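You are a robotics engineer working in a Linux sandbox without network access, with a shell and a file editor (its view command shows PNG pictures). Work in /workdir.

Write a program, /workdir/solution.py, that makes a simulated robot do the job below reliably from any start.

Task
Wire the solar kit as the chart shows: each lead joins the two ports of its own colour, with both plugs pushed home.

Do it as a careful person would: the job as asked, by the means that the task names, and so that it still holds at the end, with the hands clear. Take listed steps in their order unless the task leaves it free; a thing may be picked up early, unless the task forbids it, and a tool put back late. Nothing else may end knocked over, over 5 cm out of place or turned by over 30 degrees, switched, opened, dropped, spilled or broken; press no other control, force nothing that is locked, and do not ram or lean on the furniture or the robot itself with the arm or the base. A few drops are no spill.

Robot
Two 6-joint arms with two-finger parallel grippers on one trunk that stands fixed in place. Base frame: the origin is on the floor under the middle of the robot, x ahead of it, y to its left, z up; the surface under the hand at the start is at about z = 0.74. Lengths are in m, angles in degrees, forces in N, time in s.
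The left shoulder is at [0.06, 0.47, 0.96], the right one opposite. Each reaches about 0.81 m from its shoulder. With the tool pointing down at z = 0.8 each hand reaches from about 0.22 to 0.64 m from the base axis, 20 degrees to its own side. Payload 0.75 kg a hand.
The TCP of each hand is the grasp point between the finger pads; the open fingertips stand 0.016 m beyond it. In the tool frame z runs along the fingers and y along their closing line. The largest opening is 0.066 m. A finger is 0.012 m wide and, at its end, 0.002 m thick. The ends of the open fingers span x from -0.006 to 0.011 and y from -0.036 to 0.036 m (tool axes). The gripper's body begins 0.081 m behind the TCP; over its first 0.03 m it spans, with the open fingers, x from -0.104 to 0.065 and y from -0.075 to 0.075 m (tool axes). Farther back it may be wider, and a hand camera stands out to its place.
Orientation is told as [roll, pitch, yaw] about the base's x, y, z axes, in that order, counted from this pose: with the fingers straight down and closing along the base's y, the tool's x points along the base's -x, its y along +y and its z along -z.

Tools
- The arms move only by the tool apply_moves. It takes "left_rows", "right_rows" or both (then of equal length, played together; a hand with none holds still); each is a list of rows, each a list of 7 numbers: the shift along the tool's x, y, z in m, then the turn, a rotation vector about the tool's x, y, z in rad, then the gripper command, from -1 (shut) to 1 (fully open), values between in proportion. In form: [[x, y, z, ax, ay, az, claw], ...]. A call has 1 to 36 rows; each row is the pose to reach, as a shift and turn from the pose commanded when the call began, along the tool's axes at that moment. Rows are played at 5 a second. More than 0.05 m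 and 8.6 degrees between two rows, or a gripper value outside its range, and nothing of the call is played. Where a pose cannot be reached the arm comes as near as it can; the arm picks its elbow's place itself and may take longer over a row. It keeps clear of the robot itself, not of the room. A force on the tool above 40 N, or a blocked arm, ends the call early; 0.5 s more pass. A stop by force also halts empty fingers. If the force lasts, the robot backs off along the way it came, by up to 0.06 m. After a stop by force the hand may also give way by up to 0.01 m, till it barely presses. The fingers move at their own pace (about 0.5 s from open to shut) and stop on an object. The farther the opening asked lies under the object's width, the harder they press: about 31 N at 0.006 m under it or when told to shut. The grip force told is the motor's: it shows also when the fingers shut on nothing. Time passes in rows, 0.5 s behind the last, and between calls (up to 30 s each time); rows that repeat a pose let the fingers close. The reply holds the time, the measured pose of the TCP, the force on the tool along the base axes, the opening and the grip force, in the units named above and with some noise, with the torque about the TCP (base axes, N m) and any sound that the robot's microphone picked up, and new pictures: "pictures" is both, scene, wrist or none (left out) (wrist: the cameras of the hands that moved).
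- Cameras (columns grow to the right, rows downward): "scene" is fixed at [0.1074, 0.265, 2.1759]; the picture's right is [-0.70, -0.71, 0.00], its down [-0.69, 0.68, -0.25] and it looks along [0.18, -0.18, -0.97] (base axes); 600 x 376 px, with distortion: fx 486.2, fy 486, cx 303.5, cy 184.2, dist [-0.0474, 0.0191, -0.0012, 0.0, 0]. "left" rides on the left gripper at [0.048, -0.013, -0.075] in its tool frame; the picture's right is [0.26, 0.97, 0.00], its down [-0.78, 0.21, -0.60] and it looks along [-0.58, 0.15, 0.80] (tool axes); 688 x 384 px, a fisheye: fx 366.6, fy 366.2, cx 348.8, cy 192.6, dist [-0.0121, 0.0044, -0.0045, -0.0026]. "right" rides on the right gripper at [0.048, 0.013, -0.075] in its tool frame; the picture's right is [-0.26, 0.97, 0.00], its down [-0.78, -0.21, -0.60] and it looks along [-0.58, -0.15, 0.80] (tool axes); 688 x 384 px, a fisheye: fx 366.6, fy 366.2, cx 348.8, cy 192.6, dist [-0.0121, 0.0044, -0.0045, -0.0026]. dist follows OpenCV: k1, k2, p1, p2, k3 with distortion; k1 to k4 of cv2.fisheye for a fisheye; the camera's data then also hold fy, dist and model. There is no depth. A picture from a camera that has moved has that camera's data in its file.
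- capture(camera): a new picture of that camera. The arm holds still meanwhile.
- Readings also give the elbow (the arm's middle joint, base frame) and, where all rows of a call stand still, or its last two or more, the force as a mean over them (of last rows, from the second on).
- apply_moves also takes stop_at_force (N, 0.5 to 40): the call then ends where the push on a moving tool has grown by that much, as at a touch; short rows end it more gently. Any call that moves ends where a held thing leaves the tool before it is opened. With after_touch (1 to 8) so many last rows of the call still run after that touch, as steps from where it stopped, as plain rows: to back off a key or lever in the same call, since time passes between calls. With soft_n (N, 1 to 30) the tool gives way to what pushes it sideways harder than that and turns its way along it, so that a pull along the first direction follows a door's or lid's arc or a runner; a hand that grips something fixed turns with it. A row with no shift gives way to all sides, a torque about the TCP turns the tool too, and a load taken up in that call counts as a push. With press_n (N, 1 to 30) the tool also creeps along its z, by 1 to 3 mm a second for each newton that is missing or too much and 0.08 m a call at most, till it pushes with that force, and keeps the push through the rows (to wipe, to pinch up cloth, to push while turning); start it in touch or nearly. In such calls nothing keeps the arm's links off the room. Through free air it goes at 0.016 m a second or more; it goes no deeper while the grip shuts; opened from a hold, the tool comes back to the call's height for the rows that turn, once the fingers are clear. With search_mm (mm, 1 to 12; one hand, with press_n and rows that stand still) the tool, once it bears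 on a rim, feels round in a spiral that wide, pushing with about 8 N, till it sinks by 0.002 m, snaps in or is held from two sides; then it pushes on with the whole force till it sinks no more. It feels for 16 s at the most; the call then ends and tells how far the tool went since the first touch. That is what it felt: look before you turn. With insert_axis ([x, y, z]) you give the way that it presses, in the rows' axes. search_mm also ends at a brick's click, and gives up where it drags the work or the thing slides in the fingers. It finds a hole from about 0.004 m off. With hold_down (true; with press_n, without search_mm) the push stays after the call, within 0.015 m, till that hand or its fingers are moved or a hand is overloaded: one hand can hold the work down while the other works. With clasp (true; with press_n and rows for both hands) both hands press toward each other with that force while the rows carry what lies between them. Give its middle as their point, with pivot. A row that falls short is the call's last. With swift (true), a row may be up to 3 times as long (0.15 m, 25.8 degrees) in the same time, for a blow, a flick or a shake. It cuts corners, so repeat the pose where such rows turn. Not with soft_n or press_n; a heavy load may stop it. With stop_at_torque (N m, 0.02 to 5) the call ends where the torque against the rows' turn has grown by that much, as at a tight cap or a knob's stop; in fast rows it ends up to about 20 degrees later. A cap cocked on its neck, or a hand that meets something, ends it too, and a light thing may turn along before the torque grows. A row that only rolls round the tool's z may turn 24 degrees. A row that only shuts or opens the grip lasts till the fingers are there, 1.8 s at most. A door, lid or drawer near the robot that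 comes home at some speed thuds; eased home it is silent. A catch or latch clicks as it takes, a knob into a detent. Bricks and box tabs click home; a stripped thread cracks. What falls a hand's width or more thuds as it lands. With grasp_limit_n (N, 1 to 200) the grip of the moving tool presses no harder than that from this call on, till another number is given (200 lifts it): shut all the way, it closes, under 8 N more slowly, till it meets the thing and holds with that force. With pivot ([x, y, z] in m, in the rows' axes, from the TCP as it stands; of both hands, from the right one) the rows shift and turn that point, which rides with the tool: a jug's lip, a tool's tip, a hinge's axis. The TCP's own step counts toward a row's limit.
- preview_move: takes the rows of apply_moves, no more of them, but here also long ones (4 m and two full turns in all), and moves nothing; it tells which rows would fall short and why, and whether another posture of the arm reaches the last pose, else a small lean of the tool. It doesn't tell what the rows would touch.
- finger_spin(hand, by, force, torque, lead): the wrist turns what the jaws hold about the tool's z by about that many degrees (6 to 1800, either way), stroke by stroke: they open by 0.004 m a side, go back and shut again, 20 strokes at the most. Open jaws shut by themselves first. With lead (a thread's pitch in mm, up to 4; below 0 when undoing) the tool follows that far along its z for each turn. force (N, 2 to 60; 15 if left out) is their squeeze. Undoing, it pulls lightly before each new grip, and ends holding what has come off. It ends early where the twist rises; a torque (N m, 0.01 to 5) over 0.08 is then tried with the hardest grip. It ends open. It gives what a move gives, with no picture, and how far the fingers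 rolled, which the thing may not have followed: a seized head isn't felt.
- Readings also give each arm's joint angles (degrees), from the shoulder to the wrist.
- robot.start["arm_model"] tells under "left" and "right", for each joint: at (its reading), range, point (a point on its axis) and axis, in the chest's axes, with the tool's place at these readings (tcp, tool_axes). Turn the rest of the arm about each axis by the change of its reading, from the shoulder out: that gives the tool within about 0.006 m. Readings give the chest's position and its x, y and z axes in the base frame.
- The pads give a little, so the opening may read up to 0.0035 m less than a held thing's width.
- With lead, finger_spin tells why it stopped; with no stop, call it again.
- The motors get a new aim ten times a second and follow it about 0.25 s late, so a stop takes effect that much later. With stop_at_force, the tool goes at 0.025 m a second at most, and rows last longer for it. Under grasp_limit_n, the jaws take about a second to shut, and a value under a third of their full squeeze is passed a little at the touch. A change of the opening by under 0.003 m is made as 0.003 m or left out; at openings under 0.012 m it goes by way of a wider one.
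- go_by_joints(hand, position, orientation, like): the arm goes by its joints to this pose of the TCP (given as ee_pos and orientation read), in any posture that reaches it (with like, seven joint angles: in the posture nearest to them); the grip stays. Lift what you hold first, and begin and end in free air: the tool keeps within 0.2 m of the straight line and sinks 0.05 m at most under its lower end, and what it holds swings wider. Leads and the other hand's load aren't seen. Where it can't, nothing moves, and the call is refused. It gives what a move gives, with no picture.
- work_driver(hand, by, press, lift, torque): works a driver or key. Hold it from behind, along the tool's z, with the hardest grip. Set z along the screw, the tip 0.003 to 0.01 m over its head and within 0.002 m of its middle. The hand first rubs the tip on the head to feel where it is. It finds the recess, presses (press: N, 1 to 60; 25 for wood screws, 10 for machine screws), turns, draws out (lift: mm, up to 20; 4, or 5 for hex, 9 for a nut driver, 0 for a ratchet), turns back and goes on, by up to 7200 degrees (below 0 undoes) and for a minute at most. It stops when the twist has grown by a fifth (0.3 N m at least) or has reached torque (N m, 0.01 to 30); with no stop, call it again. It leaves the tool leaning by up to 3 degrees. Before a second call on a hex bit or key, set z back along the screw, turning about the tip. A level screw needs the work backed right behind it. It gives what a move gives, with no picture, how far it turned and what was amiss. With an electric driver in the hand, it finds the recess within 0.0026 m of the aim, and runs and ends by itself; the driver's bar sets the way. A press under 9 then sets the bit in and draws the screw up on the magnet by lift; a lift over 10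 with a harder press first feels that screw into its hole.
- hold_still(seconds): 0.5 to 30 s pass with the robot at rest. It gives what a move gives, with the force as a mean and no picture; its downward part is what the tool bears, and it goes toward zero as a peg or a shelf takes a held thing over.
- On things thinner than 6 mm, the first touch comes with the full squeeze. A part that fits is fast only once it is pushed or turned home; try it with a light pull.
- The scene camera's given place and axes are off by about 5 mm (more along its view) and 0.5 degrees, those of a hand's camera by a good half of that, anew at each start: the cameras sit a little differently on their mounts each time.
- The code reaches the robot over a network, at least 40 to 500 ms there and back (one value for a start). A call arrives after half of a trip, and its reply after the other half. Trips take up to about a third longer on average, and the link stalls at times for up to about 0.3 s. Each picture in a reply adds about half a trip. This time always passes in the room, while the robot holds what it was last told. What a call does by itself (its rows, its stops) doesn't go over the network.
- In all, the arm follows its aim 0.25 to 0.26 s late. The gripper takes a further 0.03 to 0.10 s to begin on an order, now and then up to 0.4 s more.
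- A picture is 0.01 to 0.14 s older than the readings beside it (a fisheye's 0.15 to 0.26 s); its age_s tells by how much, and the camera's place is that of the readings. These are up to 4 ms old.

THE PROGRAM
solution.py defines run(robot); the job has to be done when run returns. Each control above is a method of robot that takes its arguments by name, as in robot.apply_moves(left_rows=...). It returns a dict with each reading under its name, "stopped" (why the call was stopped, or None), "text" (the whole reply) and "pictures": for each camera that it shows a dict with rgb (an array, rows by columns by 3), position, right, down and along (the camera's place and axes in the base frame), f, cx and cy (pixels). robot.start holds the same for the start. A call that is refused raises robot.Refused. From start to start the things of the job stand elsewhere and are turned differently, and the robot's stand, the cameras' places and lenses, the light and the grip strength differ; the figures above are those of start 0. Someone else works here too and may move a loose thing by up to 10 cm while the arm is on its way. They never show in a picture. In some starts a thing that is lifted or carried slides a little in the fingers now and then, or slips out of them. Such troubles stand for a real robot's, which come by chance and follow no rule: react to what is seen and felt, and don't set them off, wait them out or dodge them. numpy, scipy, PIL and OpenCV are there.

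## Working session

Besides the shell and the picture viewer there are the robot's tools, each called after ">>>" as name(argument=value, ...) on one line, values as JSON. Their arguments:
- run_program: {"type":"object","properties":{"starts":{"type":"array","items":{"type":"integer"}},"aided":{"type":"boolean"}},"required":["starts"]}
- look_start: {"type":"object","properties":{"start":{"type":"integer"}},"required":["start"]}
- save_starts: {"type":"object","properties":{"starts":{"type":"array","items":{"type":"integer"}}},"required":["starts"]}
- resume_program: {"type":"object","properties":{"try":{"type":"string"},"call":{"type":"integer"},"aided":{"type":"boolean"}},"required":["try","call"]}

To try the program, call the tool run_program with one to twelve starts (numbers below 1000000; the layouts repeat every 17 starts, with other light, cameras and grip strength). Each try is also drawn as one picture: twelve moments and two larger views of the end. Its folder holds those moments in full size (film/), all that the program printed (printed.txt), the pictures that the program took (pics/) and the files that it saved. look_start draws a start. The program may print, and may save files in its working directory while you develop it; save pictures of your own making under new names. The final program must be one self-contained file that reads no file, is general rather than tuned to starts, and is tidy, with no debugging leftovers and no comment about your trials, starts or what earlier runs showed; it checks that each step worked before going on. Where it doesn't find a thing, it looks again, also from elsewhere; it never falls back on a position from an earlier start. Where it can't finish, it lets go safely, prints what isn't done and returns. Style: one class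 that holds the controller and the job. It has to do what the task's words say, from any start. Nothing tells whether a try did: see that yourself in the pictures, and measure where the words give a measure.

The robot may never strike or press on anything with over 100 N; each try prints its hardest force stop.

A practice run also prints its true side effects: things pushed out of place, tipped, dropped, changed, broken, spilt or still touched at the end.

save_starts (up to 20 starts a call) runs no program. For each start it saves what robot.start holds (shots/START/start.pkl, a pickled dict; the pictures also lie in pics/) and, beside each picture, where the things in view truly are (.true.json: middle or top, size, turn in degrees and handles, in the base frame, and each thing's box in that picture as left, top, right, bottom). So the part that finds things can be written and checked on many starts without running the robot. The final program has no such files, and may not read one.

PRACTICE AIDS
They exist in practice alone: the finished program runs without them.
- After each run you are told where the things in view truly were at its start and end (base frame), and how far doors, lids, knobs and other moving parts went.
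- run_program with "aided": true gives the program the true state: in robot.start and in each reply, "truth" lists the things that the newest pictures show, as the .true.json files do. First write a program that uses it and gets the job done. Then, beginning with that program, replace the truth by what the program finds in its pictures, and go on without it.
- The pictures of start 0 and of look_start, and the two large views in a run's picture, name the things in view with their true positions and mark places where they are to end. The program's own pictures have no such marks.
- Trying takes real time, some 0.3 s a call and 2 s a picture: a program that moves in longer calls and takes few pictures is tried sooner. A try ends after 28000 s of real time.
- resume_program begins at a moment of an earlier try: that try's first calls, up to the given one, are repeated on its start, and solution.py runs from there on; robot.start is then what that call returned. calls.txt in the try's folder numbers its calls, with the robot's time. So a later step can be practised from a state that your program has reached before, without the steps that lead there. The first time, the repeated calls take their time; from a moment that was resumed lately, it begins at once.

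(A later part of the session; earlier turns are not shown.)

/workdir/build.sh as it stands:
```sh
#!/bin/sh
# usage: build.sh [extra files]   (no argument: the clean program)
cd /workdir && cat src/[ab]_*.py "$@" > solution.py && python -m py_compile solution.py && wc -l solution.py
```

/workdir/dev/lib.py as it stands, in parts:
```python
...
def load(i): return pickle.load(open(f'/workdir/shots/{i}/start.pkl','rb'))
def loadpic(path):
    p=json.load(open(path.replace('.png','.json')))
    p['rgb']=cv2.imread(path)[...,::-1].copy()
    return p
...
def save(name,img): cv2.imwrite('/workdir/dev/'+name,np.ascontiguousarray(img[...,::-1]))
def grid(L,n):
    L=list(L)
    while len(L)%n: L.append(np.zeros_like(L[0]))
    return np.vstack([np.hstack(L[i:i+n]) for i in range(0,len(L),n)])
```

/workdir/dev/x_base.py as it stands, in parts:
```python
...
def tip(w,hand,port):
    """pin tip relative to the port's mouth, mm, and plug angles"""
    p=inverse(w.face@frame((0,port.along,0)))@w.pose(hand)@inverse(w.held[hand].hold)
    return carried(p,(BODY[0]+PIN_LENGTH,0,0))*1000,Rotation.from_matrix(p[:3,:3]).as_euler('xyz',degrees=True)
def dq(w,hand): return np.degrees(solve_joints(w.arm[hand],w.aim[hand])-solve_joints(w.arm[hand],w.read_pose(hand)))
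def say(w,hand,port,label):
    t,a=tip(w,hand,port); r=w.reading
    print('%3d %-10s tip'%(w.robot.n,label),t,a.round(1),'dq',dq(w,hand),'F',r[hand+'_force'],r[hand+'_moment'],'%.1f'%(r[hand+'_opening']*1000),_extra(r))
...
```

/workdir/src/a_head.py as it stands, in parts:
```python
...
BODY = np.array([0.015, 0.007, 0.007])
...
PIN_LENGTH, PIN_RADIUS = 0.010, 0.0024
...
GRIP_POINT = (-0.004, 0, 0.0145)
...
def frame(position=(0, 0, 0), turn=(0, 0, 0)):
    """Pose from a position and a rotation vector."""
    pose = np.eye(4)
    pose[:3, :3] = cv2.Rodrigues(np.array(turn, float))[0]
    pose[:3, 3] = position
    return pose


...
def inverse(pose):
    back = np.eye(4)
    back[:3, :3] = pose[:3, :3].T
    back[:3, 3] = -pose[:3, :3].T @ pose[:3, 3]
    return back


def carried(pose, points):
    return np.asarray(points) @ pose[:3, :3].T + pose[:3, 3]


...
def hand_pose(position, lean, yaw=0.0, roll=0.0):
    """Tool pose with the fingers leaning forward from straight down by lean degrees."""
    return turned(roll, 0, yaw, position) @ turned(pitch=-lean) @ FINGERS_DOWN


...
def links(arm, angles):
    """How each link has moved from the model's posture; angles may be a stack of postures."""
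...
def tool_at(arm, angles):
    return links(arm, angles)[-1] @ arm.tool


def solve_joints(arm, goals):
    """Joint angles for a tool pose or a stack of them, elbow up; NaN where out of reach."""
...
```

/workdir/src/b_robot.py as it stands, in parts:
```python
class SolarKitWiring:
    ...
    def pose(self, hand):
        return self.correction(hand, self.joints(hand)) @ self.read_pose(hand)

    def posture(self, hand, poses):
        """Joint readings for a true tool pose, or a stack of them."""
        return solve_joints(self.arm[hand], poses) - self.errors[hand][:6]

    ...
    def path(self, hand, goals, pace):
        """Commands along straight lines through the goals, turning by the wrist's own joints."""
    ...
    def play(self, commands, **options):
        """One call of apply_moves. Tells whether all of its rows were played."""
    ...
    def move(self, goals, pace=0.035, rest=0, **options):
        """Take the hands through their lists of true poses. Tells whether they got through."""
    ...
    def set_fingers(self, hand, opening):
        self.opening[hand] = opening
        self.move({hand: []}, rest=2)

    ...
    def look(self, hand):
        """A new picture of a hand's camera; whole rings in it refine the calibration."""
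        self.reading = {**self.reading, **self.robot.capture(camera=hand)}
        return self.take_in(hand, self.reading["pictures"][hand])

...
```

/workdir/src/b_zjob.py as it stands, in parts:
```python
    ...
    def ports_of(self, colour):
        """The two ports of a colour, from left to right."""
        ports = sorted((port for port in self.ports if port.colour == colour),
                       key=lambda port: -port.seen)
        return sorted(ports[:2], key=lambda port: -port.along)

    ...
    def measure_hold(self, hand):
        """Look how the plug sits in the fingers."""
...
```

```bash
cd /workdir && ls runs/008* && cat runs/008*/printed.txt
```

```text
calls.txt
film
film.png
log.pkl
pics
printed.txt
solution.py
start keys ['taken', 'truth', 'pictures'] True
every row is in reach
0.8372092843055725 [-0.   -0.    0.01]
0.8147344589233398 [-0.   -0.    0.01]
  3 start      tip [-13.22  -0.33  -0.14] [0.7 0.5 0.2] dq [-0.1   0.35 -0.51  0.13  0.02 -0.38] F [-9.3, 11.6, 4.2] [-0.08, -0.13, -0.13] 12.9 
  4 j0 +0.5    tip [-14.87  -2.41  -1.19] [ 0.8  0.9 -0.1] dq [ 0.05  0.16 -0.12 -0.57 -0.13  0.34] F [-3.7, 4.3, 2.4] [0.32, -0.1, 0.19] 12.9 
  5 j0 +1.0    tip [-15.59  -3.47  -1.29] [ 0.7  0.9 -0.1] dq [ 0.25  0.13 -0.07 -0.58 -0.11  0.28] F [-4.4, 4.8, 3.0] [0.22, 0.06, 0.25] 12.9 
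  6 j0 +1.5    tip [-18.47  -6.5   -1.3 ] [ 0.6  0.9 -0.4] dq [ 0.17  0.11 -0.03 -0.6  -0.14  0.16] F [-5.9, 8.7, 3.6] [-0.28, 0.08, -0.09] 12.9 
  7 j0 +0.5    tip [-15.69  -3.82  -1.35] [ 0.7  0.8 -0.2] dq [-0.09  0.12 -0.12 -0.4  -0.02  0.16] F [-4.9, 6.2, 3.2] [-0.02, 0.09, 0.15] 12.9 
  8 j0 +0.0    tip [-13.54  -1.81  -0.84] [ 0.8  0.8 -0.1] dq [-0.13  0.13 -0.03 -0.47 -0.11  0.46] F [-8.6, 10.9, 2.8] [-0.11, -0.01, -0.02] 12.9 
  9 j0 -0.5    tip [-11.     0.4   -1.14] [0.6 0.8 0.5] dq [-0.13 -0.    0.17 -0.52 -0.19  0.16] F [-5.2, 6.2, 3.8] [0.1, 0.1, 0.22] 12.9 
 10 j0 -1.0    tip [-7.87  2.26 -0.63] [0.4 0.6 0.7] dq [-0.08 -0.    0.15 -0.26  0.09 -0.07] F [-3.0, 3.8, 3.8] [-0.16, 0.09, 0.01] 12.9 
 11 j0 -1.5    tip [-6.73  5.66 -1.83] [0.7 1.  1. ] dq [-0.07  0.02  0.09 -0.76 -0.09  0.49] F [-7.5, 9.9, 3.2] [-0.18, -0.14, -0.27] 12.9 
 12 j0 -0.5    tip [-8.71  2.09 -0.1 ] [0.8 0.8 0.7] dq [ 0.09 -0.07  0.53 -0.72 -0.53  0.63] F [-5.0, 8.6, 3.1] [-0.17, 0.02, -0.12] 12.9 
 13 j0 +0.0    tip [-9.98 -0.32 -0.55] [0.5 0.7 0.5] dq [ 0.22 -0.09  0.41 -0.51 -0.12  0.2 ] F [2.1, -3.9, 1.9] [0.18, 0.12, 0.29] 12.9 
 14 j1 +0.5    tip [-10.51   0.27  -3.98] [0.8 0.9 0.3] dq [ 0.22  0.08  0.45 -0.56 -0.11  0.45] F [-2.9, 4.9, 3.5] [-0.12, 0.03, -0.05] 12.9 
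 15 j1 +1.0    tip [-11.02   0.58  -7.9 ] [0.9 0.8 0.4] dq [ 0.15  0.18  0.35 -0.05  0.07 -0.22] F [1.0, -0.7, 4.1] [0.19, 0.15, 0.27] 12.9 
 16 j1 +1.5    tip [-12.9    2.34 -14.63] [1.6 1.4 0.2] dq [ 0.16  0.17  0.27 -0.4   0.05  0.32] F [-4.7, 6.4, 3.6] [-0.05, -0.1, -0.14] 12.9 
 17 j1 +0.5    tip [-13.01   3.09 -14.99] [1.8 1.5 0.4] dq [ 0.16 -0.91  0.42 -0.57 -0.27  0.4 ] F [1.0, -1.3, -1.8] [0.11, -0.09, 0.02] 12.9 
 18 j1 +0.0    tip [-12.79   3.1  -14.12] [1.8 1.6 0.4] dq [ 0.19 -1.35  0.55 -0.83 -0.41  0.79] F [-2.2, 3.2, -3.5] [-0.16, -0.1, -0.27] 12.9 
 19 j1 -0.5    tip [-12.68   2.36 -13.32] [1.6 1.4 0.4] dq [ 0.14 -1.78  0.48 -0.57 -0.25  0.42] F [9.3, -12.3, -8.0] [-0.04, 0.07, 0.09] 12.9 
 20 j1 -1.0    tip [-12.55   1.29  -6.16] [1.2 1.2 0.1] dq [ 0.14 -1.37  0.06 -0.69 -0.13  0.68] F [-0.1, 0.4, -6.2] [-0.21, -0.13, -0.25] 12.9 
 21 j1 -1.5    tip [-11.92   1.38  -4.06] [1.1 1.  0.4] dq [ 0.13 -1.76  0.17 -0.58 -0.37  0.48] F [2.2, -3.1, -8.2] [-0.31, 0.1, -0.13] 12.9 
 22 j1 -0.5    tip [-11.38   0.98  -2.89] [1.  0.9 0.4] dq [ 0.14 -0.71  0.26 -0.56 -0.38  0.4 ] F [1.4, -0.9, -2.2] [0.03, 0.0, -0.01] 12.9 
 23 j1 +0.0    tip [-11.11  -0.13  -2.87] [0.9 0.9 0.1] dq [ 0.17 -0.22  0.28 -0.58 -0.07  0.67] F [-3.1, 4.7, 2.0] [-0.13, -0.08, -0.18] 12.9 
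 24 j2 +0.5    tip [-12.04   0.53  -4.38] [1.1 1.1 0.1] dq [ 0.15 -0.26  0.66 -0.72 -0.12  0.75] F [-2.1, 4.7, 0.7] [-0.23, -0.1, -0.28] 12.9 
 25 j2 +1.0    tip [-13.37   2.79  -6.64] [1.3 1.3 0.3] dq [ 0.15 -0.21  0.68 -0.66 -0.15  0.48] F [2.8, -4.7, -0.2] [0.05, -0.03, 0.03] 12.9 
 26 j2 +1.5    tip [-14.2    4.81  -7.78] [1.7 1.5 0.5] dq [ 0.15 -0.21  1.04 -0.81 -0.51  0.58] F [-1.7, 2.4, 2.1] [-0.24, -0.01, -0.24] 12.9 
 27 j2 +0.5    tip [-13.68   4.19  -7.29] [1.5 1.3 0.4] dq [ 0.16 -0.16 -0.07 -0.51 -0.22  0.27] F [-2.2, 2.8, 1.0] [0.23, 0.06, 0.26] 12.9 
 28 j2 +0.0    tip [-12.66   2.02  -5.94] [1.1 1.1 0.3] dq [ 0.15 -0.24 -0.21 -0.45 -0.05  0.29] F [-6.1, 7.1, 1.0] [0.13, 0.0, 0.14] 12.9 
 29 j2 -0.5    tip [-10.45  -1.53  -1.04] [0.6 0.7 0.2] dq [ 0.12 -0.23  0.08 -0.53 -0.14  0.45] F [-6.7, 10.5, 1.2] [-0.19, -0.1, -0.29] 12.9 
 30 j2 -1.0    tip [-9.84 -1.73  0.02] [0.3 0.6 0.5] dq [ 0.13 -0.22 -0.26 -0.52 -0.23  0.1 ] F [-2.6, 3.7, 0.7] [0.1, 0.12, 0.18] 12.9 
 31 j2 -1.5    tip [-8.12 -4.62  3.3 ] [0.1 0.4 0.2] dq [ 0.14 -0.28 -0.05 -0.74 -0.27  0.68] F [-5.7, 7.8, 0.9] [0.2, -0.07, 0.11] 12.9 
 32 j2 -0.5    tip [-8.91 -3.36  1.68] [0.1 0.3 0.4] dq [ 0.09 -0.25  0.49 -0.28 -0.15 -0.06] F [3.9, -4.1, 0.1] [-0.21, 0.1, -0.04] 12.9 
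 33 j2 +0.0    tip [-11.52  -1.01  -3.  ] [0.6 0.7 0.1] dq [ 0.08 -0.2   0.1  -0.2   0.19  0.03] F [4.5, -7.0, -0.5] [0.2, 0.04, 0.22] 12.9 
 34 j3 +0.5    tip [-12.99  -0.74  -4.99] [0.5 1.1 0.2] dq [ 0.06 -0.25 -0.   -0.15  0.22  0.1 ] F [2.8, -3.9, -0.6] [0.04, -0.07, -0.03] 12.9 
 35 j3 +1.0    tip [-14.12  -0.01  -5.46] [0.5 1.7 0.8] dq [ 0.05 -0.32  0.4  -0.7  -0.42  0.55] F [-6.8, 10.3, 1.5] [-0.18, -0.13, -0.24] 12.9 
 36 j3 +1.5    tip [-14.05  -0.72  -5.35] [0.1 1.7 1. ] dq [ 0.06 -0.31  0.41 -0.23 -0.21  0.12] F [2.3, -4.3, 0.4] [0.25, -0.03, 0.12] 12.9 
 37 j3 +0.5    tip [-12.57  -0.47  -4.19] [0.3 1.1 0.6] dq [ 0.08 -0.23  0.15 -0.27  0.04 -0.16] F [-1.6, 2.0, 1.4] [0.03, 0.04, 0.08] 12.9 
 38 j3 +0.0    tip [-12.55  -0.67  -4.18] [0.6 1.1 0.3] dq [ 0.07 -0.25  0.2  -0.78  0.01  0.3 ] F [-2.7, 4.6, 0.2] [-0.17, 0.0, -0.1] 12.9 
 39 j3 -0.5    tip [-11.42  -0.73  -3.  ] [0.9 0.7 0.1] dq [ 0.06 -0.29  0.29 -0.75 -0.09  0.32] F [3.2, -4.3, 1.0] [0.04, 0.11, 0.17] 12.9 
 40 j3 -1.0    tip [-9.96 -0.56 -1.82] [ 1.2  0.3 -0.3] dq [ 0.1  -0.28  0.28 -0.68 -0.04  0.4 ] F [2.2, -4.1, -0.6] [0.07, 0.09, 0.17] 12.9 
 41 j3 -1.5    tip [-8.99 -0.68 -0.79] [ 1.6 -0.2 -0.6] dq [ 0.06 -0.29  0.22 -0.41 -0.03  0.3 ] F [2.2, -3.7, -0.2] [0.1, 0.15, 0.22] 12.9 
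 42 j3 -0.5    tip [-10.36  -0.41  -2.23] [ 1.1  0.3 -0.1] dq [ 0.07 -0.28  0.2  -0.12 -0.04  0.14] F [-0.7, 0.8, 1.4] [0.07, -0.05, -0.14] 12.9 
 43 j3 +0.0    tip [-11.9    1.23  -3.73] [1.1 0.9 0.5] dq [ 0.08 -0.29  0.25 -0.47 -0.49  0.32] F [-6.0, 9.9, 1.0] [-0.16, -0.1, -0.31] 12.9 
 44 j4 +0.5    tip [-12.19   1.87  -4.45] [1.1 0.9 0.6] dq [ 0.08 -0.28  0.07 -0.35  0.05  0.07] F [5.1, -7.8, -1.0] [0.16, 0.14, 0.2] 12.9 
 45 j4 +1.0    tip [-12.38   2.68  -4.66] [1.3 0.9 0.7] dq [ 0.06 -0.28  0.03 -0.31  0.37  0.01] F [4.5, -4.5, -2.7] [-0.23, 0.04, -0.18] 12.9 
 46 j4 +1.5    tip [-12.99   5.5   -5.62] [1.7 1.1 1.1] dq [ 0.09 -0.27 -0.09 -0.47  0.35  0.08] F [1.8, -2.1, -1.3] [-0.16, 0.02, -0.18] 12.9 
 47 j4 +0.5    tip [-13.1    3.93  -5.55] [1.4 1.  0.9] dq [ 0.04 -0.28 -0.11 -0.34 -0.33 -0.14] F [0.1, -0.3, -0.3] [0.17, 0.12, 0.3] 12.9 
 48 j4 +0.0    tip [-13.43   2.64  -5.87] [1.1 1.1 0.7] dq [ 0.05 -0.23 -0.22 -0.45 -0.38 -0.09] F [-2.0, 2.2, -0.6] [0.34, -0.06, 0.2] 12.9 
 49 j4 -0.5    tip [-12.19  -1.16  -4.56] [0.5 0.8 0. ] dq [ 0.07 -0.27 -0.04 -0.19 -0.09 -0.1 ] F [0.9, -2.7, 0.6] [0.15, 0.09, 0.3] 12.9 
 50 j4 -1.0    tip [-12.37  -3.11  -4.78] [ 0.1  0.9 -0.3] dq [ 0.09 -0.25 -0.07 -0.36 -0.04 -0.05] F [1.3, -3.4, -0.5] [0.32, -0.07, 0.17] 12.9 
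 51 j4 -1.5    tip [-12.72  -5.07  -4.97] [-0.2  1.  -0.7] dq [ 0.08 -0.25 -0.06 -0.54 -0.09  0.15] F [1.2, -3.0, -1.4] [0.27, -0.05, 0.15] 12.9 
 52 j4 -0.5    tip [-12.62  -0.78  -4.96] [0.7 1.  0.1] dq [ 0.07 -0.29  0.04 -0.5  -0.27  0.22] F [-4.3, 8.0, 1.6] [-0.26, -0.03, -0.21] 12.9 
 53 j4 +0.0    tip [-12.61  -0.8   -4.95] [0.7 1.  0.1] dq [ 0.07 -0.29  0.04 -0.5   0.23  0.22] F [3.4, -6.3, -1.8] [0.01, 0.05, 0.18] 12.9 
 54 j5 +0.5    tip [-12.88   0.38  -5.08] [0.8 1.  0.3] dq [ 0.06 -0.24 -0.08 -0.44  0.04  0.48] F [-3.8, 4.4, -0.8] [-0.15, -0.11, -0.29] 12.9 
 55 j5 +1.0    tip [-12.78   0.41  -4.99] [0.3 1.1 0.8] dq [ 0.07 -0.25 -0.04 -0.48  0.04  0.35] F [-4.9, 8.8, 0.9] [-0.16, -0.1, -0.2] 12.9 
 56 j5 +1.5    tip [-12.27   0.62  -4.53] [-0.3  0.9  1.6] dq [ 0.05 -0.28  0.02 -0.22 -0.03 -0.31] F [1.5, -2.4, 0.1] [-0.02, 0.09, 0.11] 12.9 
 57 j5 +0.5    tip [-12.15   0.51  -4.4 ] [0.5 0.9 0.7] dq [ 0.06 -0.3   0.07 -0.23 -0.1  -0.07] F [-1.7, 3.3, 0.2] [-0.25, -0.03, -0.17] 12.9 
 58 j5 +0.0    tip [-12.14   0.42  -4.29] [0.9 0.8 0.4] dq [ 0.04 -0.31  0.11 -0.24 -0.17 -0.03] F [-1.1, 2.4, -0.3] [-0.21, -0.11, -0.24] 12.9 
 59 j5 -0.5    tip [-12.14   0.37  -4.28] [1.1 0.8 0.2] dq [ 0.04 -0.31  0.11 -0.23 -0.17 -0.31] F [1.7, -1.6, -0.7] [-0.14, 0.05, -0.02] 12.9 
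 60 j5 -1.0    tip [-12.12   0.22  -4.36] [ 1.4  0.8 -0.2] dq [ 0.05 -0.29  0.04 -0.18 -0.08 -0.34] F [-2.6, 3.9, 0.2] [-0.12, -0.02, -0.14] 12.9 
 61 j5 -1.5    tip [-12.13   0.13  -4.29] [ 1.8  0.9 -0.6] dq [ 0.06 -0.3   0.13 -0.34 -0.17 -0.15] F [-2.3, 3.0, 0.5] [-0.2, -0.09, -0.22] 12.9 
 62 j5 -0.5    tip [-12.34   0.28  -4.41] [ 1.4  0.9 -0.1] dq [ 0.04 -0.31  0.12 -0.36 -0.2   0.25] F [2.4, -2.6, -1.9] [0.0, -0.12, -0.16] 12.9 
 63 j5 +0.0    tip [-12.43   0.29  -4.5 ] [ 1.4  0.9 -0.1] dq [ 0.03 -0.31  0.1  -0.35 -0.19  0.72] F [-0.3, 2.0, -0.6] [0.01, -0.08, -0.14] 12.9 
 64 at 40      tip [-31.43   3.49 -11.92] [0.6 0.7 0.7] dq [ 0.17 -1.62  0.51 -0.66 -0.37  0.46] F [10.2, -14.9, -7.7] [0.18, 0.08, 0.27] 12.9 
 65 at 30      tip [-24.38   3.02  -6.84] [0.5 0.4 0.4] dq [-0.13 -0.65 -0.48 -0.22 -0.33 -0.02] F [-2.8, 2.3, -2.7] [0.26, -0.1, 0.12] 12.9 
 66 at 22      tip [-12.26  -2.54   6.67] [-0.6 -0.3  0. ] dq [-0.1   0.08 -0.04 -0.44 -0.28  0.36] F [-6.3, 7.2, 3.6] [0.14, -0.02, 0.12] 12.9 
 67 at 14      tip [-4.44 -0.83  3.93] [-0.6 -0.4  0.1] dq [-0.1   0.28 -0.49  0.19  0.03 -0.52] F [-8.2, 10.4, 4.0] [0.29, -0.04, 0.13] 12.9 
 68 search     tip [  0.27 -12.95  -7.4 ] [ 0.1  0.9 -3.6] dq [ 0.45 -2.16  2.86 -2.98  1.69  5.95] F [2.9, -18.8, -5.7] [0.12, 0.16, 0.11] 12.9 ['the left tool went since the first touch: [0.0003, -0.0066, -0.008]']
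258.4
```

```bash
cd /workdir && cat > dev/x2.py <<'E'
def jac(arm,q,point):
    chain=np.array(links(arm,q)); axes=np.einsum('nij,nj->ni',chain[:,:3,:3],arm.axes); pts=np.einsum('nij,nj->ni',chain[:,:3,:3],arm.points)+chain[:,:3,3]
    return np.cross(axes,point-pts).T
K=np.array([70,130,180,55,150,30.])
def experiment(w):
    hand='left'; port=w.ports_of('white')[1]; w.opening[hand]=0.0
    w.held[hand]=held=Record(colour='white',hold=hand_pose(GRIP_POINT,42))
    for _ in range(2): f=w.measure_hold(hand); print(f.score,held.hold[:3,3]*1000)
    say(w,hand,port,'start')
    arm=w.arm[hand]
    mouth=w.face@frame((0,port.along,0))
    def qdes(x,y=0,z=0): return w.posture(hand,mouth@frame((x/1000-BODY[0]-PIN_LENGTH,y/1000,z/1000))@held.hold)
    def go(q,n,rest=1,**k):
        q0=solve_joints(arm,w.aim[hand]); sh=list(np.arange(1,n+1)/n)+[1]*rest
        return w.play({hand:[tool_at(arm,q0+s*(q-q0)) for s in sh]},**k)
    for _ in range(2): w.play({hand:[w.aim[hand]]*3}); say(w,hand,port,'still')
    lag=np.radians(dq(w,hand))
    for n,step in ((6,3),(1,3),(12,3)):
        go(qdes(-55)+lag,6); go(qdes(-33)+lag,8); D=[]
        for x in np.arange(-30,-8,step):
            go(qdes(x)+lag,n); say(w,hand,port,'n%d %.0f'%(n,x)); D.append(dq(w,hand))
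        print(np.mean(D,0),np.std(D,0)); lag=np.radians(np.mean(D,0))
    for x in (-6,-3,-1): go(qdes(x)+lag,6); say(w,hand,port,'x %.0f'%x)
    w.look(hand)
    for F in (1,2,3,4,6,8,10,12,14,16,18,20):
        x=tip(w,hand,port)[0][0]; q=qdes(x+0.5)
        J=jac(arm,q,carried(w.pose(hand)@inverse(held.hold),(BODY[0]+PIN_LENGTH,0,0)))
        ok=go(q+lag+J.T@(F*w.face[:3,0])/K,5); say(w,hand,port,'F %.0f'%F)
        if F in (4,10): w.look(hand)
        if not ok or 'snap' in w.reading['text']: break
    w.look(hand); print([t for t in w.reading.get('truth',[]) if t['name']=='white plug'])
E
./build.sh dev/x_base.py dev/x2.py
```

```text
960 solution.py
```

>>> resume_program(try="007_start3", call=83, aided=true)

```text
start 3: the program ran to its end; ended at 265 s after 53 calls; force stops 0; side effects: solar white lead b is still touched; picture: runs/009_start3/film.png
truly, at the start (base frame, m): yellow lead middle [0.313, 0.209, 0.744]; yellow plug middle [0.406, 0.295, 0.747], turned -60.0 degrees; yellow plug middle [0.437, 0.245, 0.747], turned -65.0 degrees; red lead middle [0.364, -0.097, 0.744]; red plug middle [0.485, -0.073, 0.747], turned -94.0 degrees; red plug middle [0.492, -0.128, 0.747], turned -91.0 degrees; white lead middle [0.351, -0.022, 0.744]; white plug middle [0.461, 0.045, 0.747], turned -71.0 degrees; white plug middle [0.479, -0.012, 0.747], turned -72.0 degrees; orange lead middle [0.345, -0.382, 0.744]; orange plug middle [0.473, -0.388, 0.747], turned -107.0 degrees; orange plug middle [0.455, -0.445, 0.747], turned -107.0 degrees; green lead middle [0.311, 0.336, 0.743]; green plug middle [0.417, 0.407, 0.747], turned -70.0 degrees; green plug middle [0.438, 0.351, 0.747], turned -70.0 degrees; blue lead middle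 [0.35, -0.31, 0.744]
truly, at the end (base frame, m): yellow lead middle [0.313, 0.209, 0.744]; yellow plug middle [0.406, 0.295, 0.747], turned -60.0 degrees; yellow plug middle [0.437, 0.245, 0.747], turned -65.0 degrees; red lead middle [0.382, -0.06, 0.745]; red plug middle [0.511, -0.063, 0.747], turned -106.0 degrees; red plug middle [0.492, -0.127, 0.747], turned -99.0 degrees; white lead middle [0.373, 0.018, 0.752]; white plug middle [0.463, 0.054, 0.747], turned -80.0 degrees; white plug middle [0.518, 0.036, 0.782], turned -91.0 degrees; orange lead middle [0.345, -0.382, 0.744]; orange plug middle [0.473, -0.388, 0.747], turned -107.0 degrees; orange plug middle [0.455, -0.445, 0.747], turned -107.0 degrees; green lead middle [0.311, 0.336, 0.743]; green plug middle [0.417, 0.407, 0.747], turned -70.0 degrees; green plug middle [0.438, 0.351, 0.747], turned -70.0 degrees; blue lead middle [0.35, -0.31, 0.744]
-0.27  0.34 -0.48 -0.04 -0.14 -0.34] [0.06 0.05 0.06 0.1  0.04 0.11]
 35 x -6       tip [-7.27 -0.53 -0.41] [-0.1 -0.1  0. ] dq [-0.44  0.35 -0.7   0.37 -0.09 -0.93] F [-8.5, 12.0, 4.2] [0.08, -0.09, 0.01] 12.9 
 36 x -3       tip [-3.81 -0.25 -0.48] [ 0.  -0.1 -0. ] dq [-0.37  0.32 -0.6   0.21 -0.12 -0.65] F [-8.2, 10.9, 4.1] [0.01, -0.08, -0.08] 12.9 
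 37 x -1       tip [-1.74  1.08 -0.57] [ 0.  -0.1  0.1] dq [-0.3   0.47 -0.94  0.38 -0.03 -0.9 ] F [-8.8, 11.1, 4.4] [0.2, -0.08, 0.05] 12.9 
 39 F 1        tip [-0.42  0.68 -0.52] [ 0.1 -0.1 -0.1] dq [-0.52  0.26 -0.65  0.12  0.05 -0.35] F [-3.4, 3.1, 2.7] [0.21, -0.08, 0.21] 12.9 
 40 F 2        tip [-0.14  0.64 -0.67] [ 0.2  0.1 -0.3] dq [-0.91  0.33 -0.87 -0.23  0.07 -0.06] F [-8.4, 8.5, 2.5] [0.2, -0.06, 0.07] 12.9 
 41 F 3        tip [ 0.69  0.07 -0.14] [-0.1  0.4 -0.1] dq [-1.16  0.26 -0.6  -1.02  0.05  0.39] F [-9.5, 9.7, 3.6] [0.01, 0.02, -0.07] 12.9 
 42 F 4        tip [ 1.21 -0.09 -0.13] [-0.1  0.4  0.1] dq [-1.62  0.07 -0.37 -1.21 -0.34  0.33] F [-13.2, 11.0, 4.0] [-0.04, 0.01, -0.21] 12.9 
 44 F 6        tip [ 2.06 -0.25  0.31] [-0.   0.1  0. ] dq [-2.37  0.01 -0.64 -0.9  -0.21 -0.02] F [-13.9, 10.5, 3.7] [-0.21, 0.17, 0.1] 12.9 
 45 F 8        tip [ 2.84 -0.41  0.48] [-0.3  0.2  0.2] dq [-3.07 -0.08 -0.69 -1.31 -0.24 -0.08] F [-17.2, 10.1, 3.3] [-0.09, 0.14, -0.02] 12.9 
 46 F 10       tip [ 3.34 -0.48  0.51] [-0.2  0.1  0. ] dq [-3.78 -0.08 -0.99 -1.46 -0.09  0.09] F [-18.0, 7.6, 1.2] [-0.06, 0.3, 0.07] 12.9 
 48 F 12       tip [ 3.86 -0.36  0.31] [-0.3  0.1  0.1] dq [-4.49 -0.21 -1.1  -1.65 -0.12 -0.04] F [-16.2, 2.3, 1.3] [0.28, 0.12, 0.12] 12.9 
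 49 F 14       tip [ 4.25 -0.54  0.29] [-0.5  0.2  0.2] dq [-5.18 -0.27 -1.24 -2.02 -0.03 -0.1 ] F [-20.8, 7.3, 2.3] [-0.1, 0.33, -0.01] 12.9 
 50 F 16       tip [ 4.29 -0.53  0.4 ] [-0.2  0.2 -0.1] dq [-5.92 -0.29 -1.49 -2.19 -0.02  0.32] F [-23.1, 8.1, 0.8] [0.22, 0.12, -0.03] 12.9 
 51 F 18       tip [ 4.59 -0.59  0.43] [-0.6  0.1  0.4] dq [-6.65 -0.47 -1.5  -2.28 -0.09 -0.33] F [-23.6, 8.2, 0.8] [-0.31, 0.46, -0.12] 12.9 
 52 F 20       tip [ 6.93 -0.65  0.8 ] [-0.3  0.1 -0. ] dq [-7.17 -0.7  -1.27 -2.68  0.    0.56] F [-27.0, 10.8, -1.3] [0.02, 0.18, -0.27] 12.9 
[{'name': 'white plug', 'centre': [0.463, 0.054, 0.747], 'size': [0.014, 0.014, 0.05], 'yaw': -80.0, 'tilt': 90, 'foot_top_z': [0.74, 0.754]}, {'name': 'white plug', 'centre': [0.518, 0.036, 0.782], 'size': [0.014, 0.014, 0.05], 'yaw': -91.0, 'tilt': 89, 'foot_top_z': [0.775, 0.79]}]
```

```bash
cd /workdir && cat $(ls -d runs/* | tail -1)/printed.txt; ls $(ls -d runs/* | tail -1)/pics
```

```text
start keys ['taken', 'truth', 'pictures'] True
0.8139534592628479 [-3.52 -1.25 13.72]
0.8222222328186035 [-3.17 -0.97 13.44]
  2 start      tip [-13.89  -0.2   -0.03] [0.7 1.  0.4] dq [-0.05  0.3  -0.4   0.09  0.01 -0.28] F [-9.3, 12.1, 3.7] [-0.06, -0.07, -0.14] 12.9 
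  3 still      tip [-13.69  -0.29  -0.03] [0.7 1.  0.4] dq [-0.04  0.26 -0.32  0.06 -0.   -0.23] F [-7.2, 10.3, 3.6] [-0.04, -0.13, -0.1] 12.9 
  4 still      tip [-13.6   -0.45  -0.03] [0.6 1.  0.3] dq [-0.02  0.29 -0.38  0.07  0.13 -0.24] F [-5.7, 9.5, 3.0] [-0.06, -0.08, -0.15] 12.9 
  7 n6 -30     tip [-30.74  -1.     0.27] [0.2 0.1 0.4] dq [-0.22  0.    0.33 -0.47 -0.66  0.11] F [-8.3, 11.8, 5.1] [0.17, -0.08, 0.04] 12.9 
  8 n6 -27     tip [-28.52  -0.42  -0.05] [0.3 0.2 0.3] dq [-0.24  0.12  0.08 -0.47 -0.62  0.09] F [-7.5, 9.4, 2.9] [0.17, -0.08, 0.13] 12.9 
  9 n6 -24     tip [-25.78  -1.01  -0.48] [0.3 0.2 0.3] dq [-0.31 -0.    0.21 -0.44 -0.69  0.03] F [-7.1, 10.6, 3.8] [0.19, -0.08, 0.13] 12.9 
 10 n6 -21     tip [-22.7   -0.4    0.28] [0.3 0.1 0.2] dq [-0.25  0.21 -0.08 -0.34 -0.54  0.03] F [-7.7, 9.9, 4.0] [0.16, -0.11, 0.04] 12.9 
 11 n6 -18     tip [-19.04  -0.81  -0.05] [0.2 0.1 0.3] dq [-0.22  0.06  0.16 -0.36 -0.54  0.03] F [-7.1, 8.5, 4.5] [0.2, -0.02, 0.1] 12.9 
 12 n6 -15     tip [-16.07   0.15   0.12] [0.3 0.1 0.4] dq [-0.19  0.16 -0.03 -0.25 -0.58 -0.07] F [-8.0, 8.8, 3.0] [0.24, -0.1, 0.11] 12.9 
 13 n6 -12     tip [-13.01  -2.61   0.63] [0.  0.1 0.2] dq [-0.29 -0.02  0.43 -0.43 -0.49  0.06] F [-8.3, 12.4, 3.9] [-0.11, -0.13, -0.22] 12.9 
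 14 n6 -9      tip [-10.97  -2.18   0.57] [0.  0.1 0.3] dq [-0.37  0.1   0.16 -0.27 -0.53 -0.26] F [-7.4, 10.4, 3.1] [-0.01, -0.07, -0.11] 12.9 
[-0.26  0.08  0.16 -0.38 -0.58  0.  ] [0.05 0.08 0.16 0.08 0.06 0.11]
 17 n1 -30     tip [-29.47   1.05  -0.26] [-0.1  0.1 -0.2] dq [-0.06  0.26 -0.21 -0.36 -0.14  0.12] F [-8.0, 10.8, 4.6] [0.2, -0.11, 0.07] 12.9 
 18 n1 -27     tip [-27.22   0.59  -0.51] [-0.1  0.1 -0.3] dq [-0.15  0.28 -0.32 -0.26 -0.08  0.02] F [-7.7, 10.0, 4.5] [0.21, -0.08, 0.13] 12.9 
 19 n1 -24     tip [-24.15   0.36   0.26] [-0.1  0.1 -0.3] dq [-0.16  0.33 -0.26 -0.32 -0.16  0.11] F [-8.7, 10.5, 4.4] [0.19, -0.08, 0.03] 12.9 
 20 n1 -21     tip [-20.59   1.05   0.44] [-0.1  0.  -0.3] dq [-0.08  0.39 -0.36 -0.26 -0.08  0.11] F [-6.9, 9.5, 4.2] [0.21, -0.11, 0.15] 12.9 
 21 n1 -18     tip [-17.41   1.45   0.4 ] [-0.1  0.  -0.3] dq [-0.04  0.42 -0.45 -0.19 -0.03  0.05] F [-8.0, 11.5, 4.2] [0.19, -0.09, 0.11] 12.9 
 22 n1 -15     tip [-14.45   1.33   0.05] [ 0.   0.  -0.3] dq [-0.07  0.35 -0.4  -0.15 -0.07  0.07] F [-8.6, 11.1, 4.0] [0.23, -0.07, 0.14] 12.9 
 23 n1 -12     tip [-12.31   1.22  -0.39] [ 0.  -0.  -0.3] dq [-0.15  0.38 -0.56 -0.01 -0.05 -0.17] F [-8.3, 10.7, 4.4] [0.23, -0.06, 0.15] 12.9 
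 24 n1 -9      tip [-9.59  1.18 -0.87] [ 0.   0.1 -0.2] dq [-0.18  0.3  -0.45 -0.14 -0.15 -0.15] F [-8.5, 10.1, 4.2] [0.23, -0.09, 0.1] 12.9 
[-0.11  0.34 -0.38 -0.21 -0.09  0.02] [0.05 0.05 0.11 0.11 0.05 0.11]
 27 n12 -30    tip [-30.83  -0.11  -0.25] [-0.   0.   0.1] dq [-0.2   0.35 -0.44 -0.19 -0.16 -0.14] F [-7.1, 10.8, 4.1] [0.15, -0.1, 0.02] 12.9 
 28 n12 -27    tip [-28.08   0.34  -0.19] [-0.   0.   0.2] dq [-0.21  0.4  -0.54 -0.12 -0.21 -0.31] F [-7.4, 10.9, 2.9] [0.24, -0.08, 0.09] 12.9 
 29 n12 -24    tip [-25.13  -0.04  -0.33] [-0.1 -0.   0.1] dq [-0.22  0.39 -0.57 -0.05 -0.1  -0.38] F [-7.0, 8.8, 3.9] [0.19, -0.09, 0.04] 12.9 
 30 n12 -21    tip [-22.47  -0.79  -0.77] [-0. -0. -0.] dq [-0.3   0.29 -0.47 -0.02 -0.11 -0.31] F [-8.8, 9.6, 4.4] [0.16, -0.09, 0.03] 12.9 
 31 n12 -18    tip [-18.99  -0.92  -0.28] [-0.1 -0.1  0. ] dq [-0.26  0.29 -0.39 -0.06 -0.11 -0.29] F [-8.6, 12.1, 4.0] [0.0, -0.08, -0.06] 12.9 
 32 n12 -15    tip [-16.86  -1.85   0.3 ] [-0.1 -0.1 -0.1] dq [-0.38  0.36 -0.42 -0.06 -0.12 -0.35] F [-5.9, 7.9, 3.7] [0.0, -0.06, -0.08] 12.9 
 33 n12 -12    tip [-12.97  -0.29  -0.04] [ 0.  -0.1  0.1] dq [-0.26  0.35 -0.48  0.04 -0.2  -0.37] F [-8.9, 11.8, 3.7] [-0.01, -0.08, -0.04] 12.9 
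 34 n12 -9     tip [-10.42  -0.94  -0.88] [-0.1 -0.1  0. ] dq [-0.32  0.26 -0.5   0.16 -0.08 -0.56] F [-8.4, 11.0, 3.0] [0.03, -0.07, -0.06] 12.9 
[-0.27  0.34 -0.48 -0.04 -0.14 -0.34] [0.06 0.05 0.06 0.1  0.04 0.11]
 35 x -6       tip [-7.27 -0.53 -0.41] [-0.1 -0.1  0. ] dq [-0.44  0.35 -0.7   0.37 -0.09 -0.93] F [-8.5, 12.0, 4.2] [0.08, -0.09, 0.01] 12.9 
 36 x -3       tip [-3.81 -0.25 -0.48] [ 0.  -0.1 -0. ] dq [-0.37  0.32 -0.6   0.21 -0.12 -0.65] F [-8.2, 10.9, 4.1] [0.01, -0.08, -0.08] 12.9 
 37 x -1       tip [-1.74  1.08 -0.57] [ 0.  -0.1  0.1] dq [-0.3   0.47 -0.94  0.38 -0.03 -0.9 ] F [-8.8, 11.1, 4.4] [0.2, -0.08, 0.05] 12.9 
 39 F 1        tip [-0.42  0.68 -0.52] [ 0.1 -0.1 -0.1] dq [-0.52  0.26 -0.65  0.12  0.05 -0.35] F [-3.4, 3.1, 2.7] [0.21, -0.08, 0.21] 12.9 
 40 F 2        tip [-0.14  0.64 -0.67] [ 0.2  0.1 -0.3] dq [-0.91  0.33 -0.87 -0.23  0.07 -0.06] F [-8.4, 8.5, 2.5] [0.2, -0.06, 0.07] 12.9 
 41 F 3        tip [ 0.69  0.07 -0.14] [-0.1  0.4 -0.1] dq [-1.16  0.26 -0.6  -1.02  0.05  0.39] F [-9.5, 9.7, 3.6] [0.01, 0.02, -0.07] 12.9 
 42 F 4        tip [ 1.21 -0.09 -0.13] [-0.1  0.4  0.1] dq [-1.62  0.07 -0.37 -1.21 -0.34  0.33] F [-13.2, 11.0, 4.0] [-0.04, 0.01, -0.21] 12.9 
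 44 F 6        tip [ 2.06 -0.25  0.31] [-0.   0.1  0. ] dq [-2.37  0.01 -0.64 -0.9  -0.21 -0.02] F [-13.9, 10.5, 3.7] [-0.21, 0.17, 0.1] 12.9 
 45 F 8        tip [ 2.84 -0.41  0.48] [-0.3  0.2  0.2] dq [-3.07 -0.08 -0.69 -1.31 -0.24 -0.08] F [-17.2, 10.1, 3.3] [-0.09, 0.14, -0.02] 12.9 
 46 F 10       tip [ 3.34 -0.48  0.51] [-0.2  0.1  0. ] dq [-3.78 -0.08 -0.99 -1.46 -0.09  0.09] F [-18.0, 7.6, 1.2] [-0.06, 0.3, 0.07] 12.9 
 48 F 12       tip [ 3.86 -0.36  0.31] [-0.3  0.1  0.1] dq [-4.49 -0.21 -1.1  -1.65 -0.12 -0.04] F [-16.2, 2.3, 1.3] [0.28, 0.12, 0.12] 12.9 
 49 F 14       tip [ 4.25 -0.54  0.29] [-0.5  0.2  0.2] dq [-5.18 -0.27 -1.24 -2.02 -0.03 -0.1 ] F [-20.8, 7.3, 2.3] [-0.1, 0.33, -0.01] 12.9 
 50 F 16       tip [ 4.29 -0.53  0.4 ] [-0.2  0.2 -0.1] dq [-5.92 -0.29 -1.49 -2.19 -0.02  0.32] F [-23.1, 8.1, 0.8] [0.22, 0.12, -0.03] 12.9 
 51 F 18       tip [ 4.59 -0.59  0.43] [-0.6  0.1  0.4] dq [-6.65 -0.47 -1.5  -2.28 -0.09 -0.33] F [-23.6, 8.2, 0.8] [-0.31, 0.46, -0.12] 12.9 
 52 F 20       tip [ 6.93 -0.65  0.8 ] [-0.3  0.1 -0. ] dq [-7.17 -0.7  -1.27 -2.68  0.    0.56] F [-27.0, 10.8, -1.3] [0.02, 0.18, -0.27] 12.9 
[{'name': 'white plug', 'centre': [0.463, 0.054, 0.747], 'size': [0.014, 0.014, 0.05], 'yaw': -80.0, 'tilt': 90, 'foot_top_z': [0.74, 0.754]}, {'name': 'white plug', 'centre': [0.518, 0.036, 0.782], 'size': [0.014, 0.014, 0.05], 'yaw': -91.0, 'tilt': 89, 'foot_top_z': [0.775, 0.79]}]
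107_left.json
107_left.png
108_left.json
108_left.png
109_left.json
109_left.png
152_left.json
152_left.png
158_left.json
158_left.png
162_left.json
162_left.png
169_left.json
169_left.png
```

```bash
cd /workdir && cat > dev/t.py <<'E'
exec(open('dev/env.py').read())
ims=[]
for n in (109,152,158,162,169):
    p=loadpic(f'runs/009_start3/pics/{n}_left.png'); im=p['rgb'][40:290,230:480][::-1,::-1]
    ims.append(cv2.resize(im,None,fx=2.4,fy=2.4,interpolation=cv2.INTER_CUBIC))
    t=json.load(open(f'runs/009_start3/pics/{n}_left.true.json')) if os.path.exists(f'runs/009_start3/pics/{n}_left.true.json') else None
save('o.png',grid(ims,3))
L=pickle.load(open('runs/009_start3/log.pkl','rb'))
for i,(name,k,rep) in enumerate(L['calls'],1):
    if name=='capture' or i>36: print(i,name,[(t['centre'],t['yaw'],t['tilt']) for t in rep.get('truth',[]) if t['name']=='white plug'][-1:])
E
python dev/t.py
```

```text
1 capture [([0.497, 0.035, 0.782], -90.0, 89)]
2 capture [([0.497, 0.035, 0.782], -90.0, 89)]
37 apply_moves [([0.509, 0.037, 0.781], -90.0, 91)]
38 capture [([0.509, 0.037, 0.781], -90.0, 91)]
39 apply_moves [([0.511, 0.037, 0.781], -90.0, 91)]
40 apply_moves [([0.511, 0.037, 0.781], -91.0, 90)]
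41 apply_moves [([0.512, 0.036, 0.781], -90.0, 90)]
42 apply_moves [([0.512, 0.036, 0.781], -90.0, 90)]
43 capture [([0.512, 0.036, 0.781], -90.0, 90)]
44 apply_moves [([0.513, 0.036, 0.782], -90.0, 90)]
45 apply_moves [([0.514, 0.036, 0.782], -90.0, 90)]
46 apply_moves [([0.514, 0.036, 0.782], -90.0, 90)]
47 capture [([0.514, 0.036, 0.782], -90.0, 90)]
48 apply_moves [([0.515, 0.036, 0.782], -90.0, 90)]
49 apply_moves [([0.515, 0.036, 0.782], -90.0, 90)]
50 apply_moves [([0.515, 0.036, 0.782], -90.0, 90)]
51 apply_moves [([0.516, 0.036, 0.782], -90.0, 90)]
52 apply_moves [([0.518, 0.036, 0.782], -91.0, 89)]
53 capture [([0.518, 0.036, 0.782], -91.0, 89)]
```

View /workdir/dev/o.png

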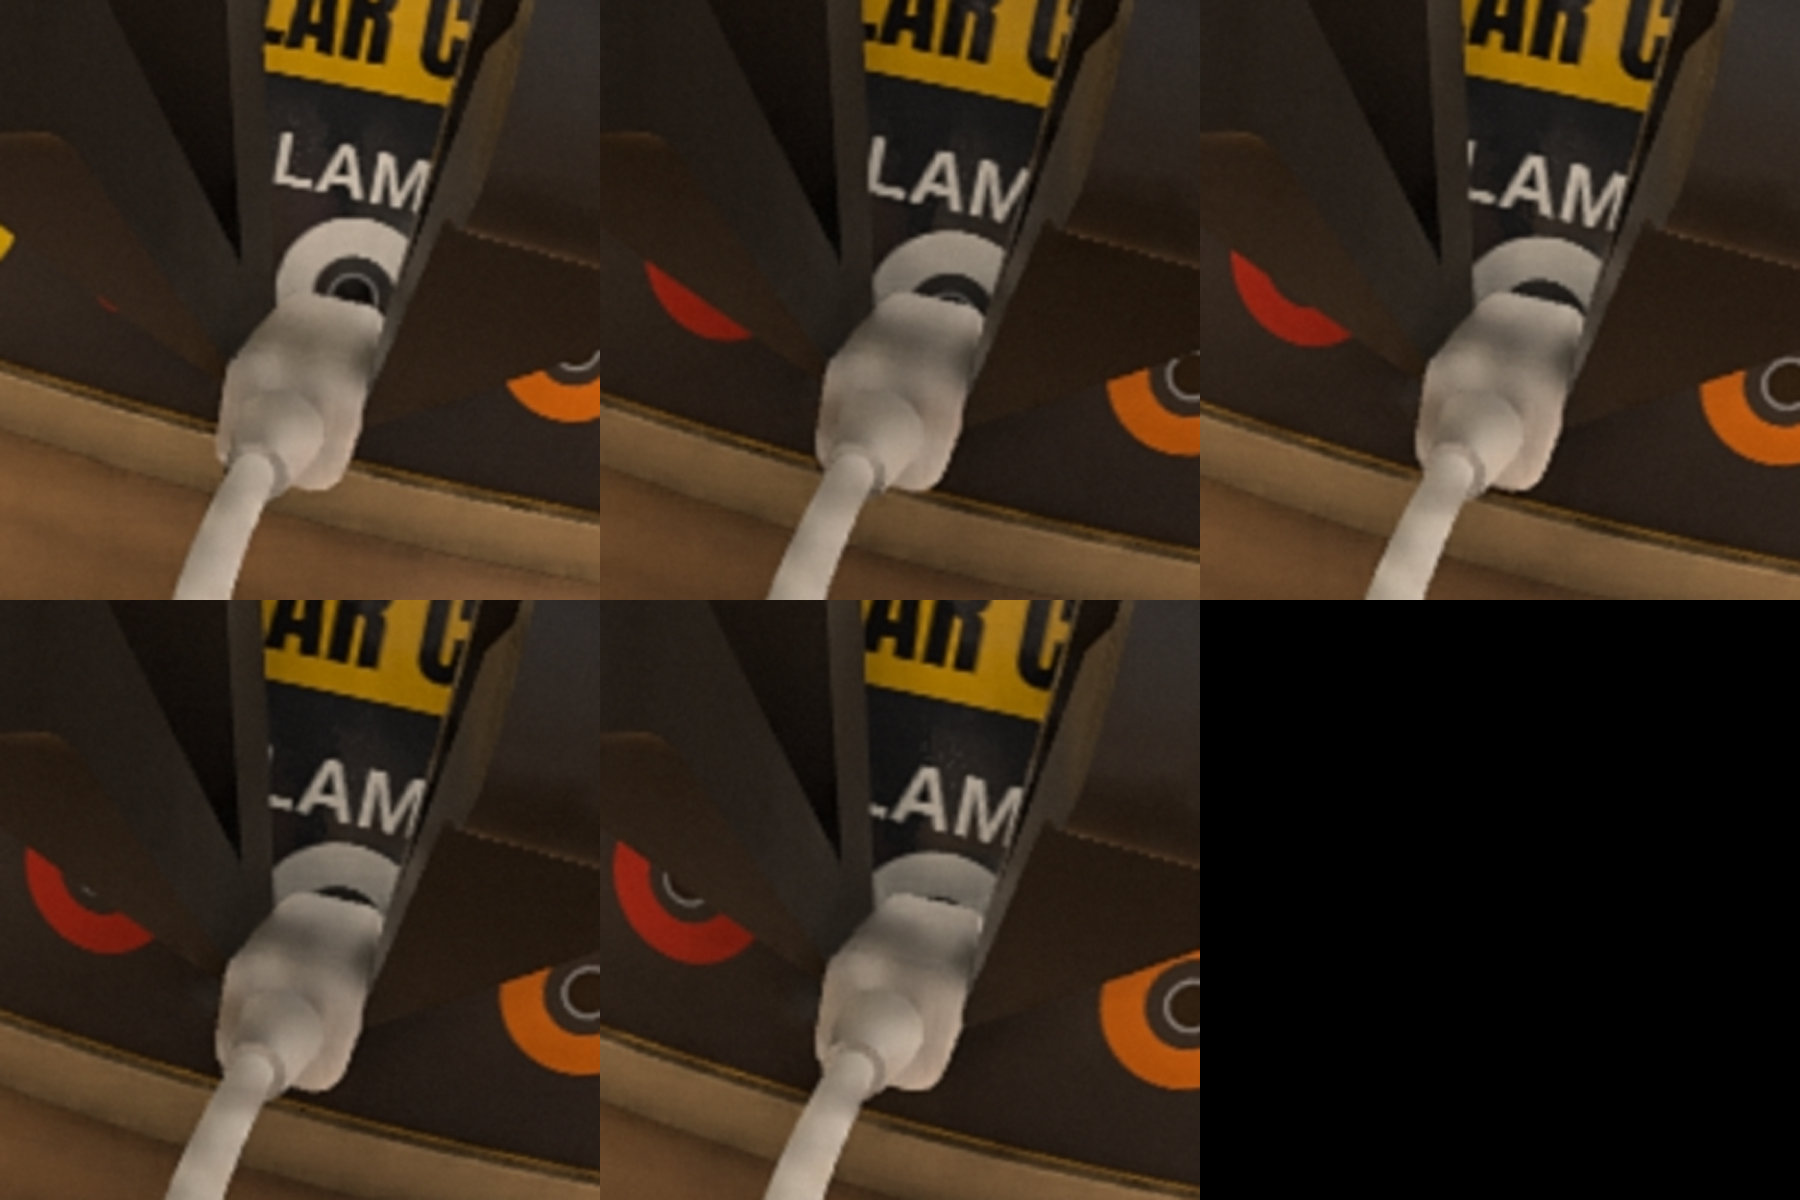

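```bash
cd /workdir && cat > dev/x3.py <<'E'
def jac(arm,q,point):
    chain=np.array(links(arm,q)); axes=np.einsum('nij,nj->ni',chain[:,:3,:3],arm.axes); pts=np.einsum('nij,nj->ni',chain[:,:3,:3],arm.points)+chain[:,:3,3]
    return np.cross(axes,point-pts).T
K=np.array([70,130,180,55,150,30.])
def experiment(w):
    hand='left'; port=w.ports_of('white')[1]; w.opening[hand]=0.0
    w.held[hand]=held=Record(colour='white',hold=hand_pose(GRIP_POINT,42))
    for _ in range(2): f=w.measure_hold(hand); print(f.score,held.hold[:3,3]*1000)
    arm=w.arm[hand]
    mouth=w.face@frame((0,port.along,0))
    def qdes(x,y=0,z=0): return w.posture(hand,mouth@frame((x/1000-BODY[0]-PIN_LENGTH,y/1000,z/1000))@held.hold)
    def go(q,n,rest=1,**k):
        q0=solve_joints(arm,w.aim[hand]); sh=list(np.arange(1,n+1)/n)+[1]*rest
        return w.play({hand:[tool_at(arm,q0+s*(q-q0)) for s in sh]},**k)
    lag=np.radians(dq(w,hand))
    def approach(y,z):
        nonlocal lag
        go(qdes(-45,y,z)+lag,4); go(qdes(-15,y,z)+lag,4); D=[dq(w,hand)]
        for x in (-8,-3):
            lag=np.radians(np.mean(D,0)); go(qdes(x,y,z)+lag,1); D.append(dq(w,hand)); say(w,hand,port,'x %.0f'%x)
        lag=np.radians(np.mean(D,0))
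    def push(F,y,z,ahead=0.5,n=2):
        x=max(tip(w,hand,port)[0][0],-0.5); q=qdes(x+ahead,y,z)
        J=jac(arm,q,carried(w.pose(hand)@inverse(held.hold),(BODY[0]+PIN_LENGTH,0,0)))
        ok=go(q+lag+J.T@(F*w.face[:3,0])/K,n); say(w,hand,port,'F %.0f'%F); return ok
    for y,z in ((2,0),(-2,0),(0,2),(0,-2),(3.5,0),(-3.5,0),(0,3.5),(0,-3.5)):
        print('---',y,z); approach(y,z)
        for F in (0,3,6): push(F,y,z)
        push(6,0,0); push(6,0,0)
        go(qdes(-2)+lag,2)
    f=w.measure_hold(hand); print(f.score,held.hold[:3,3]*1000)
    approach(0,0)
    for F in (0,4,10,15,20,24,27,27):
        if not push(F,0,0,1.0,4) or 'snap' in w.reading['text']: break
    w.look(hand); print([t for t in w.reading.get('truth',[]) if t['name']=='white plug'])
    push(0,0,0,0,4); w.set_fingers(hand,0.026); say(w,hand,port,'open'); w.look(hand)
    w.move({hand:[w.pose(hand)@frame((0,0,-0.05))]},pace=0.015,rest=1); w.look(hand)
E
./build.sh dev/x_base.py dev/x3.py
```

```text
966 solution.py
```

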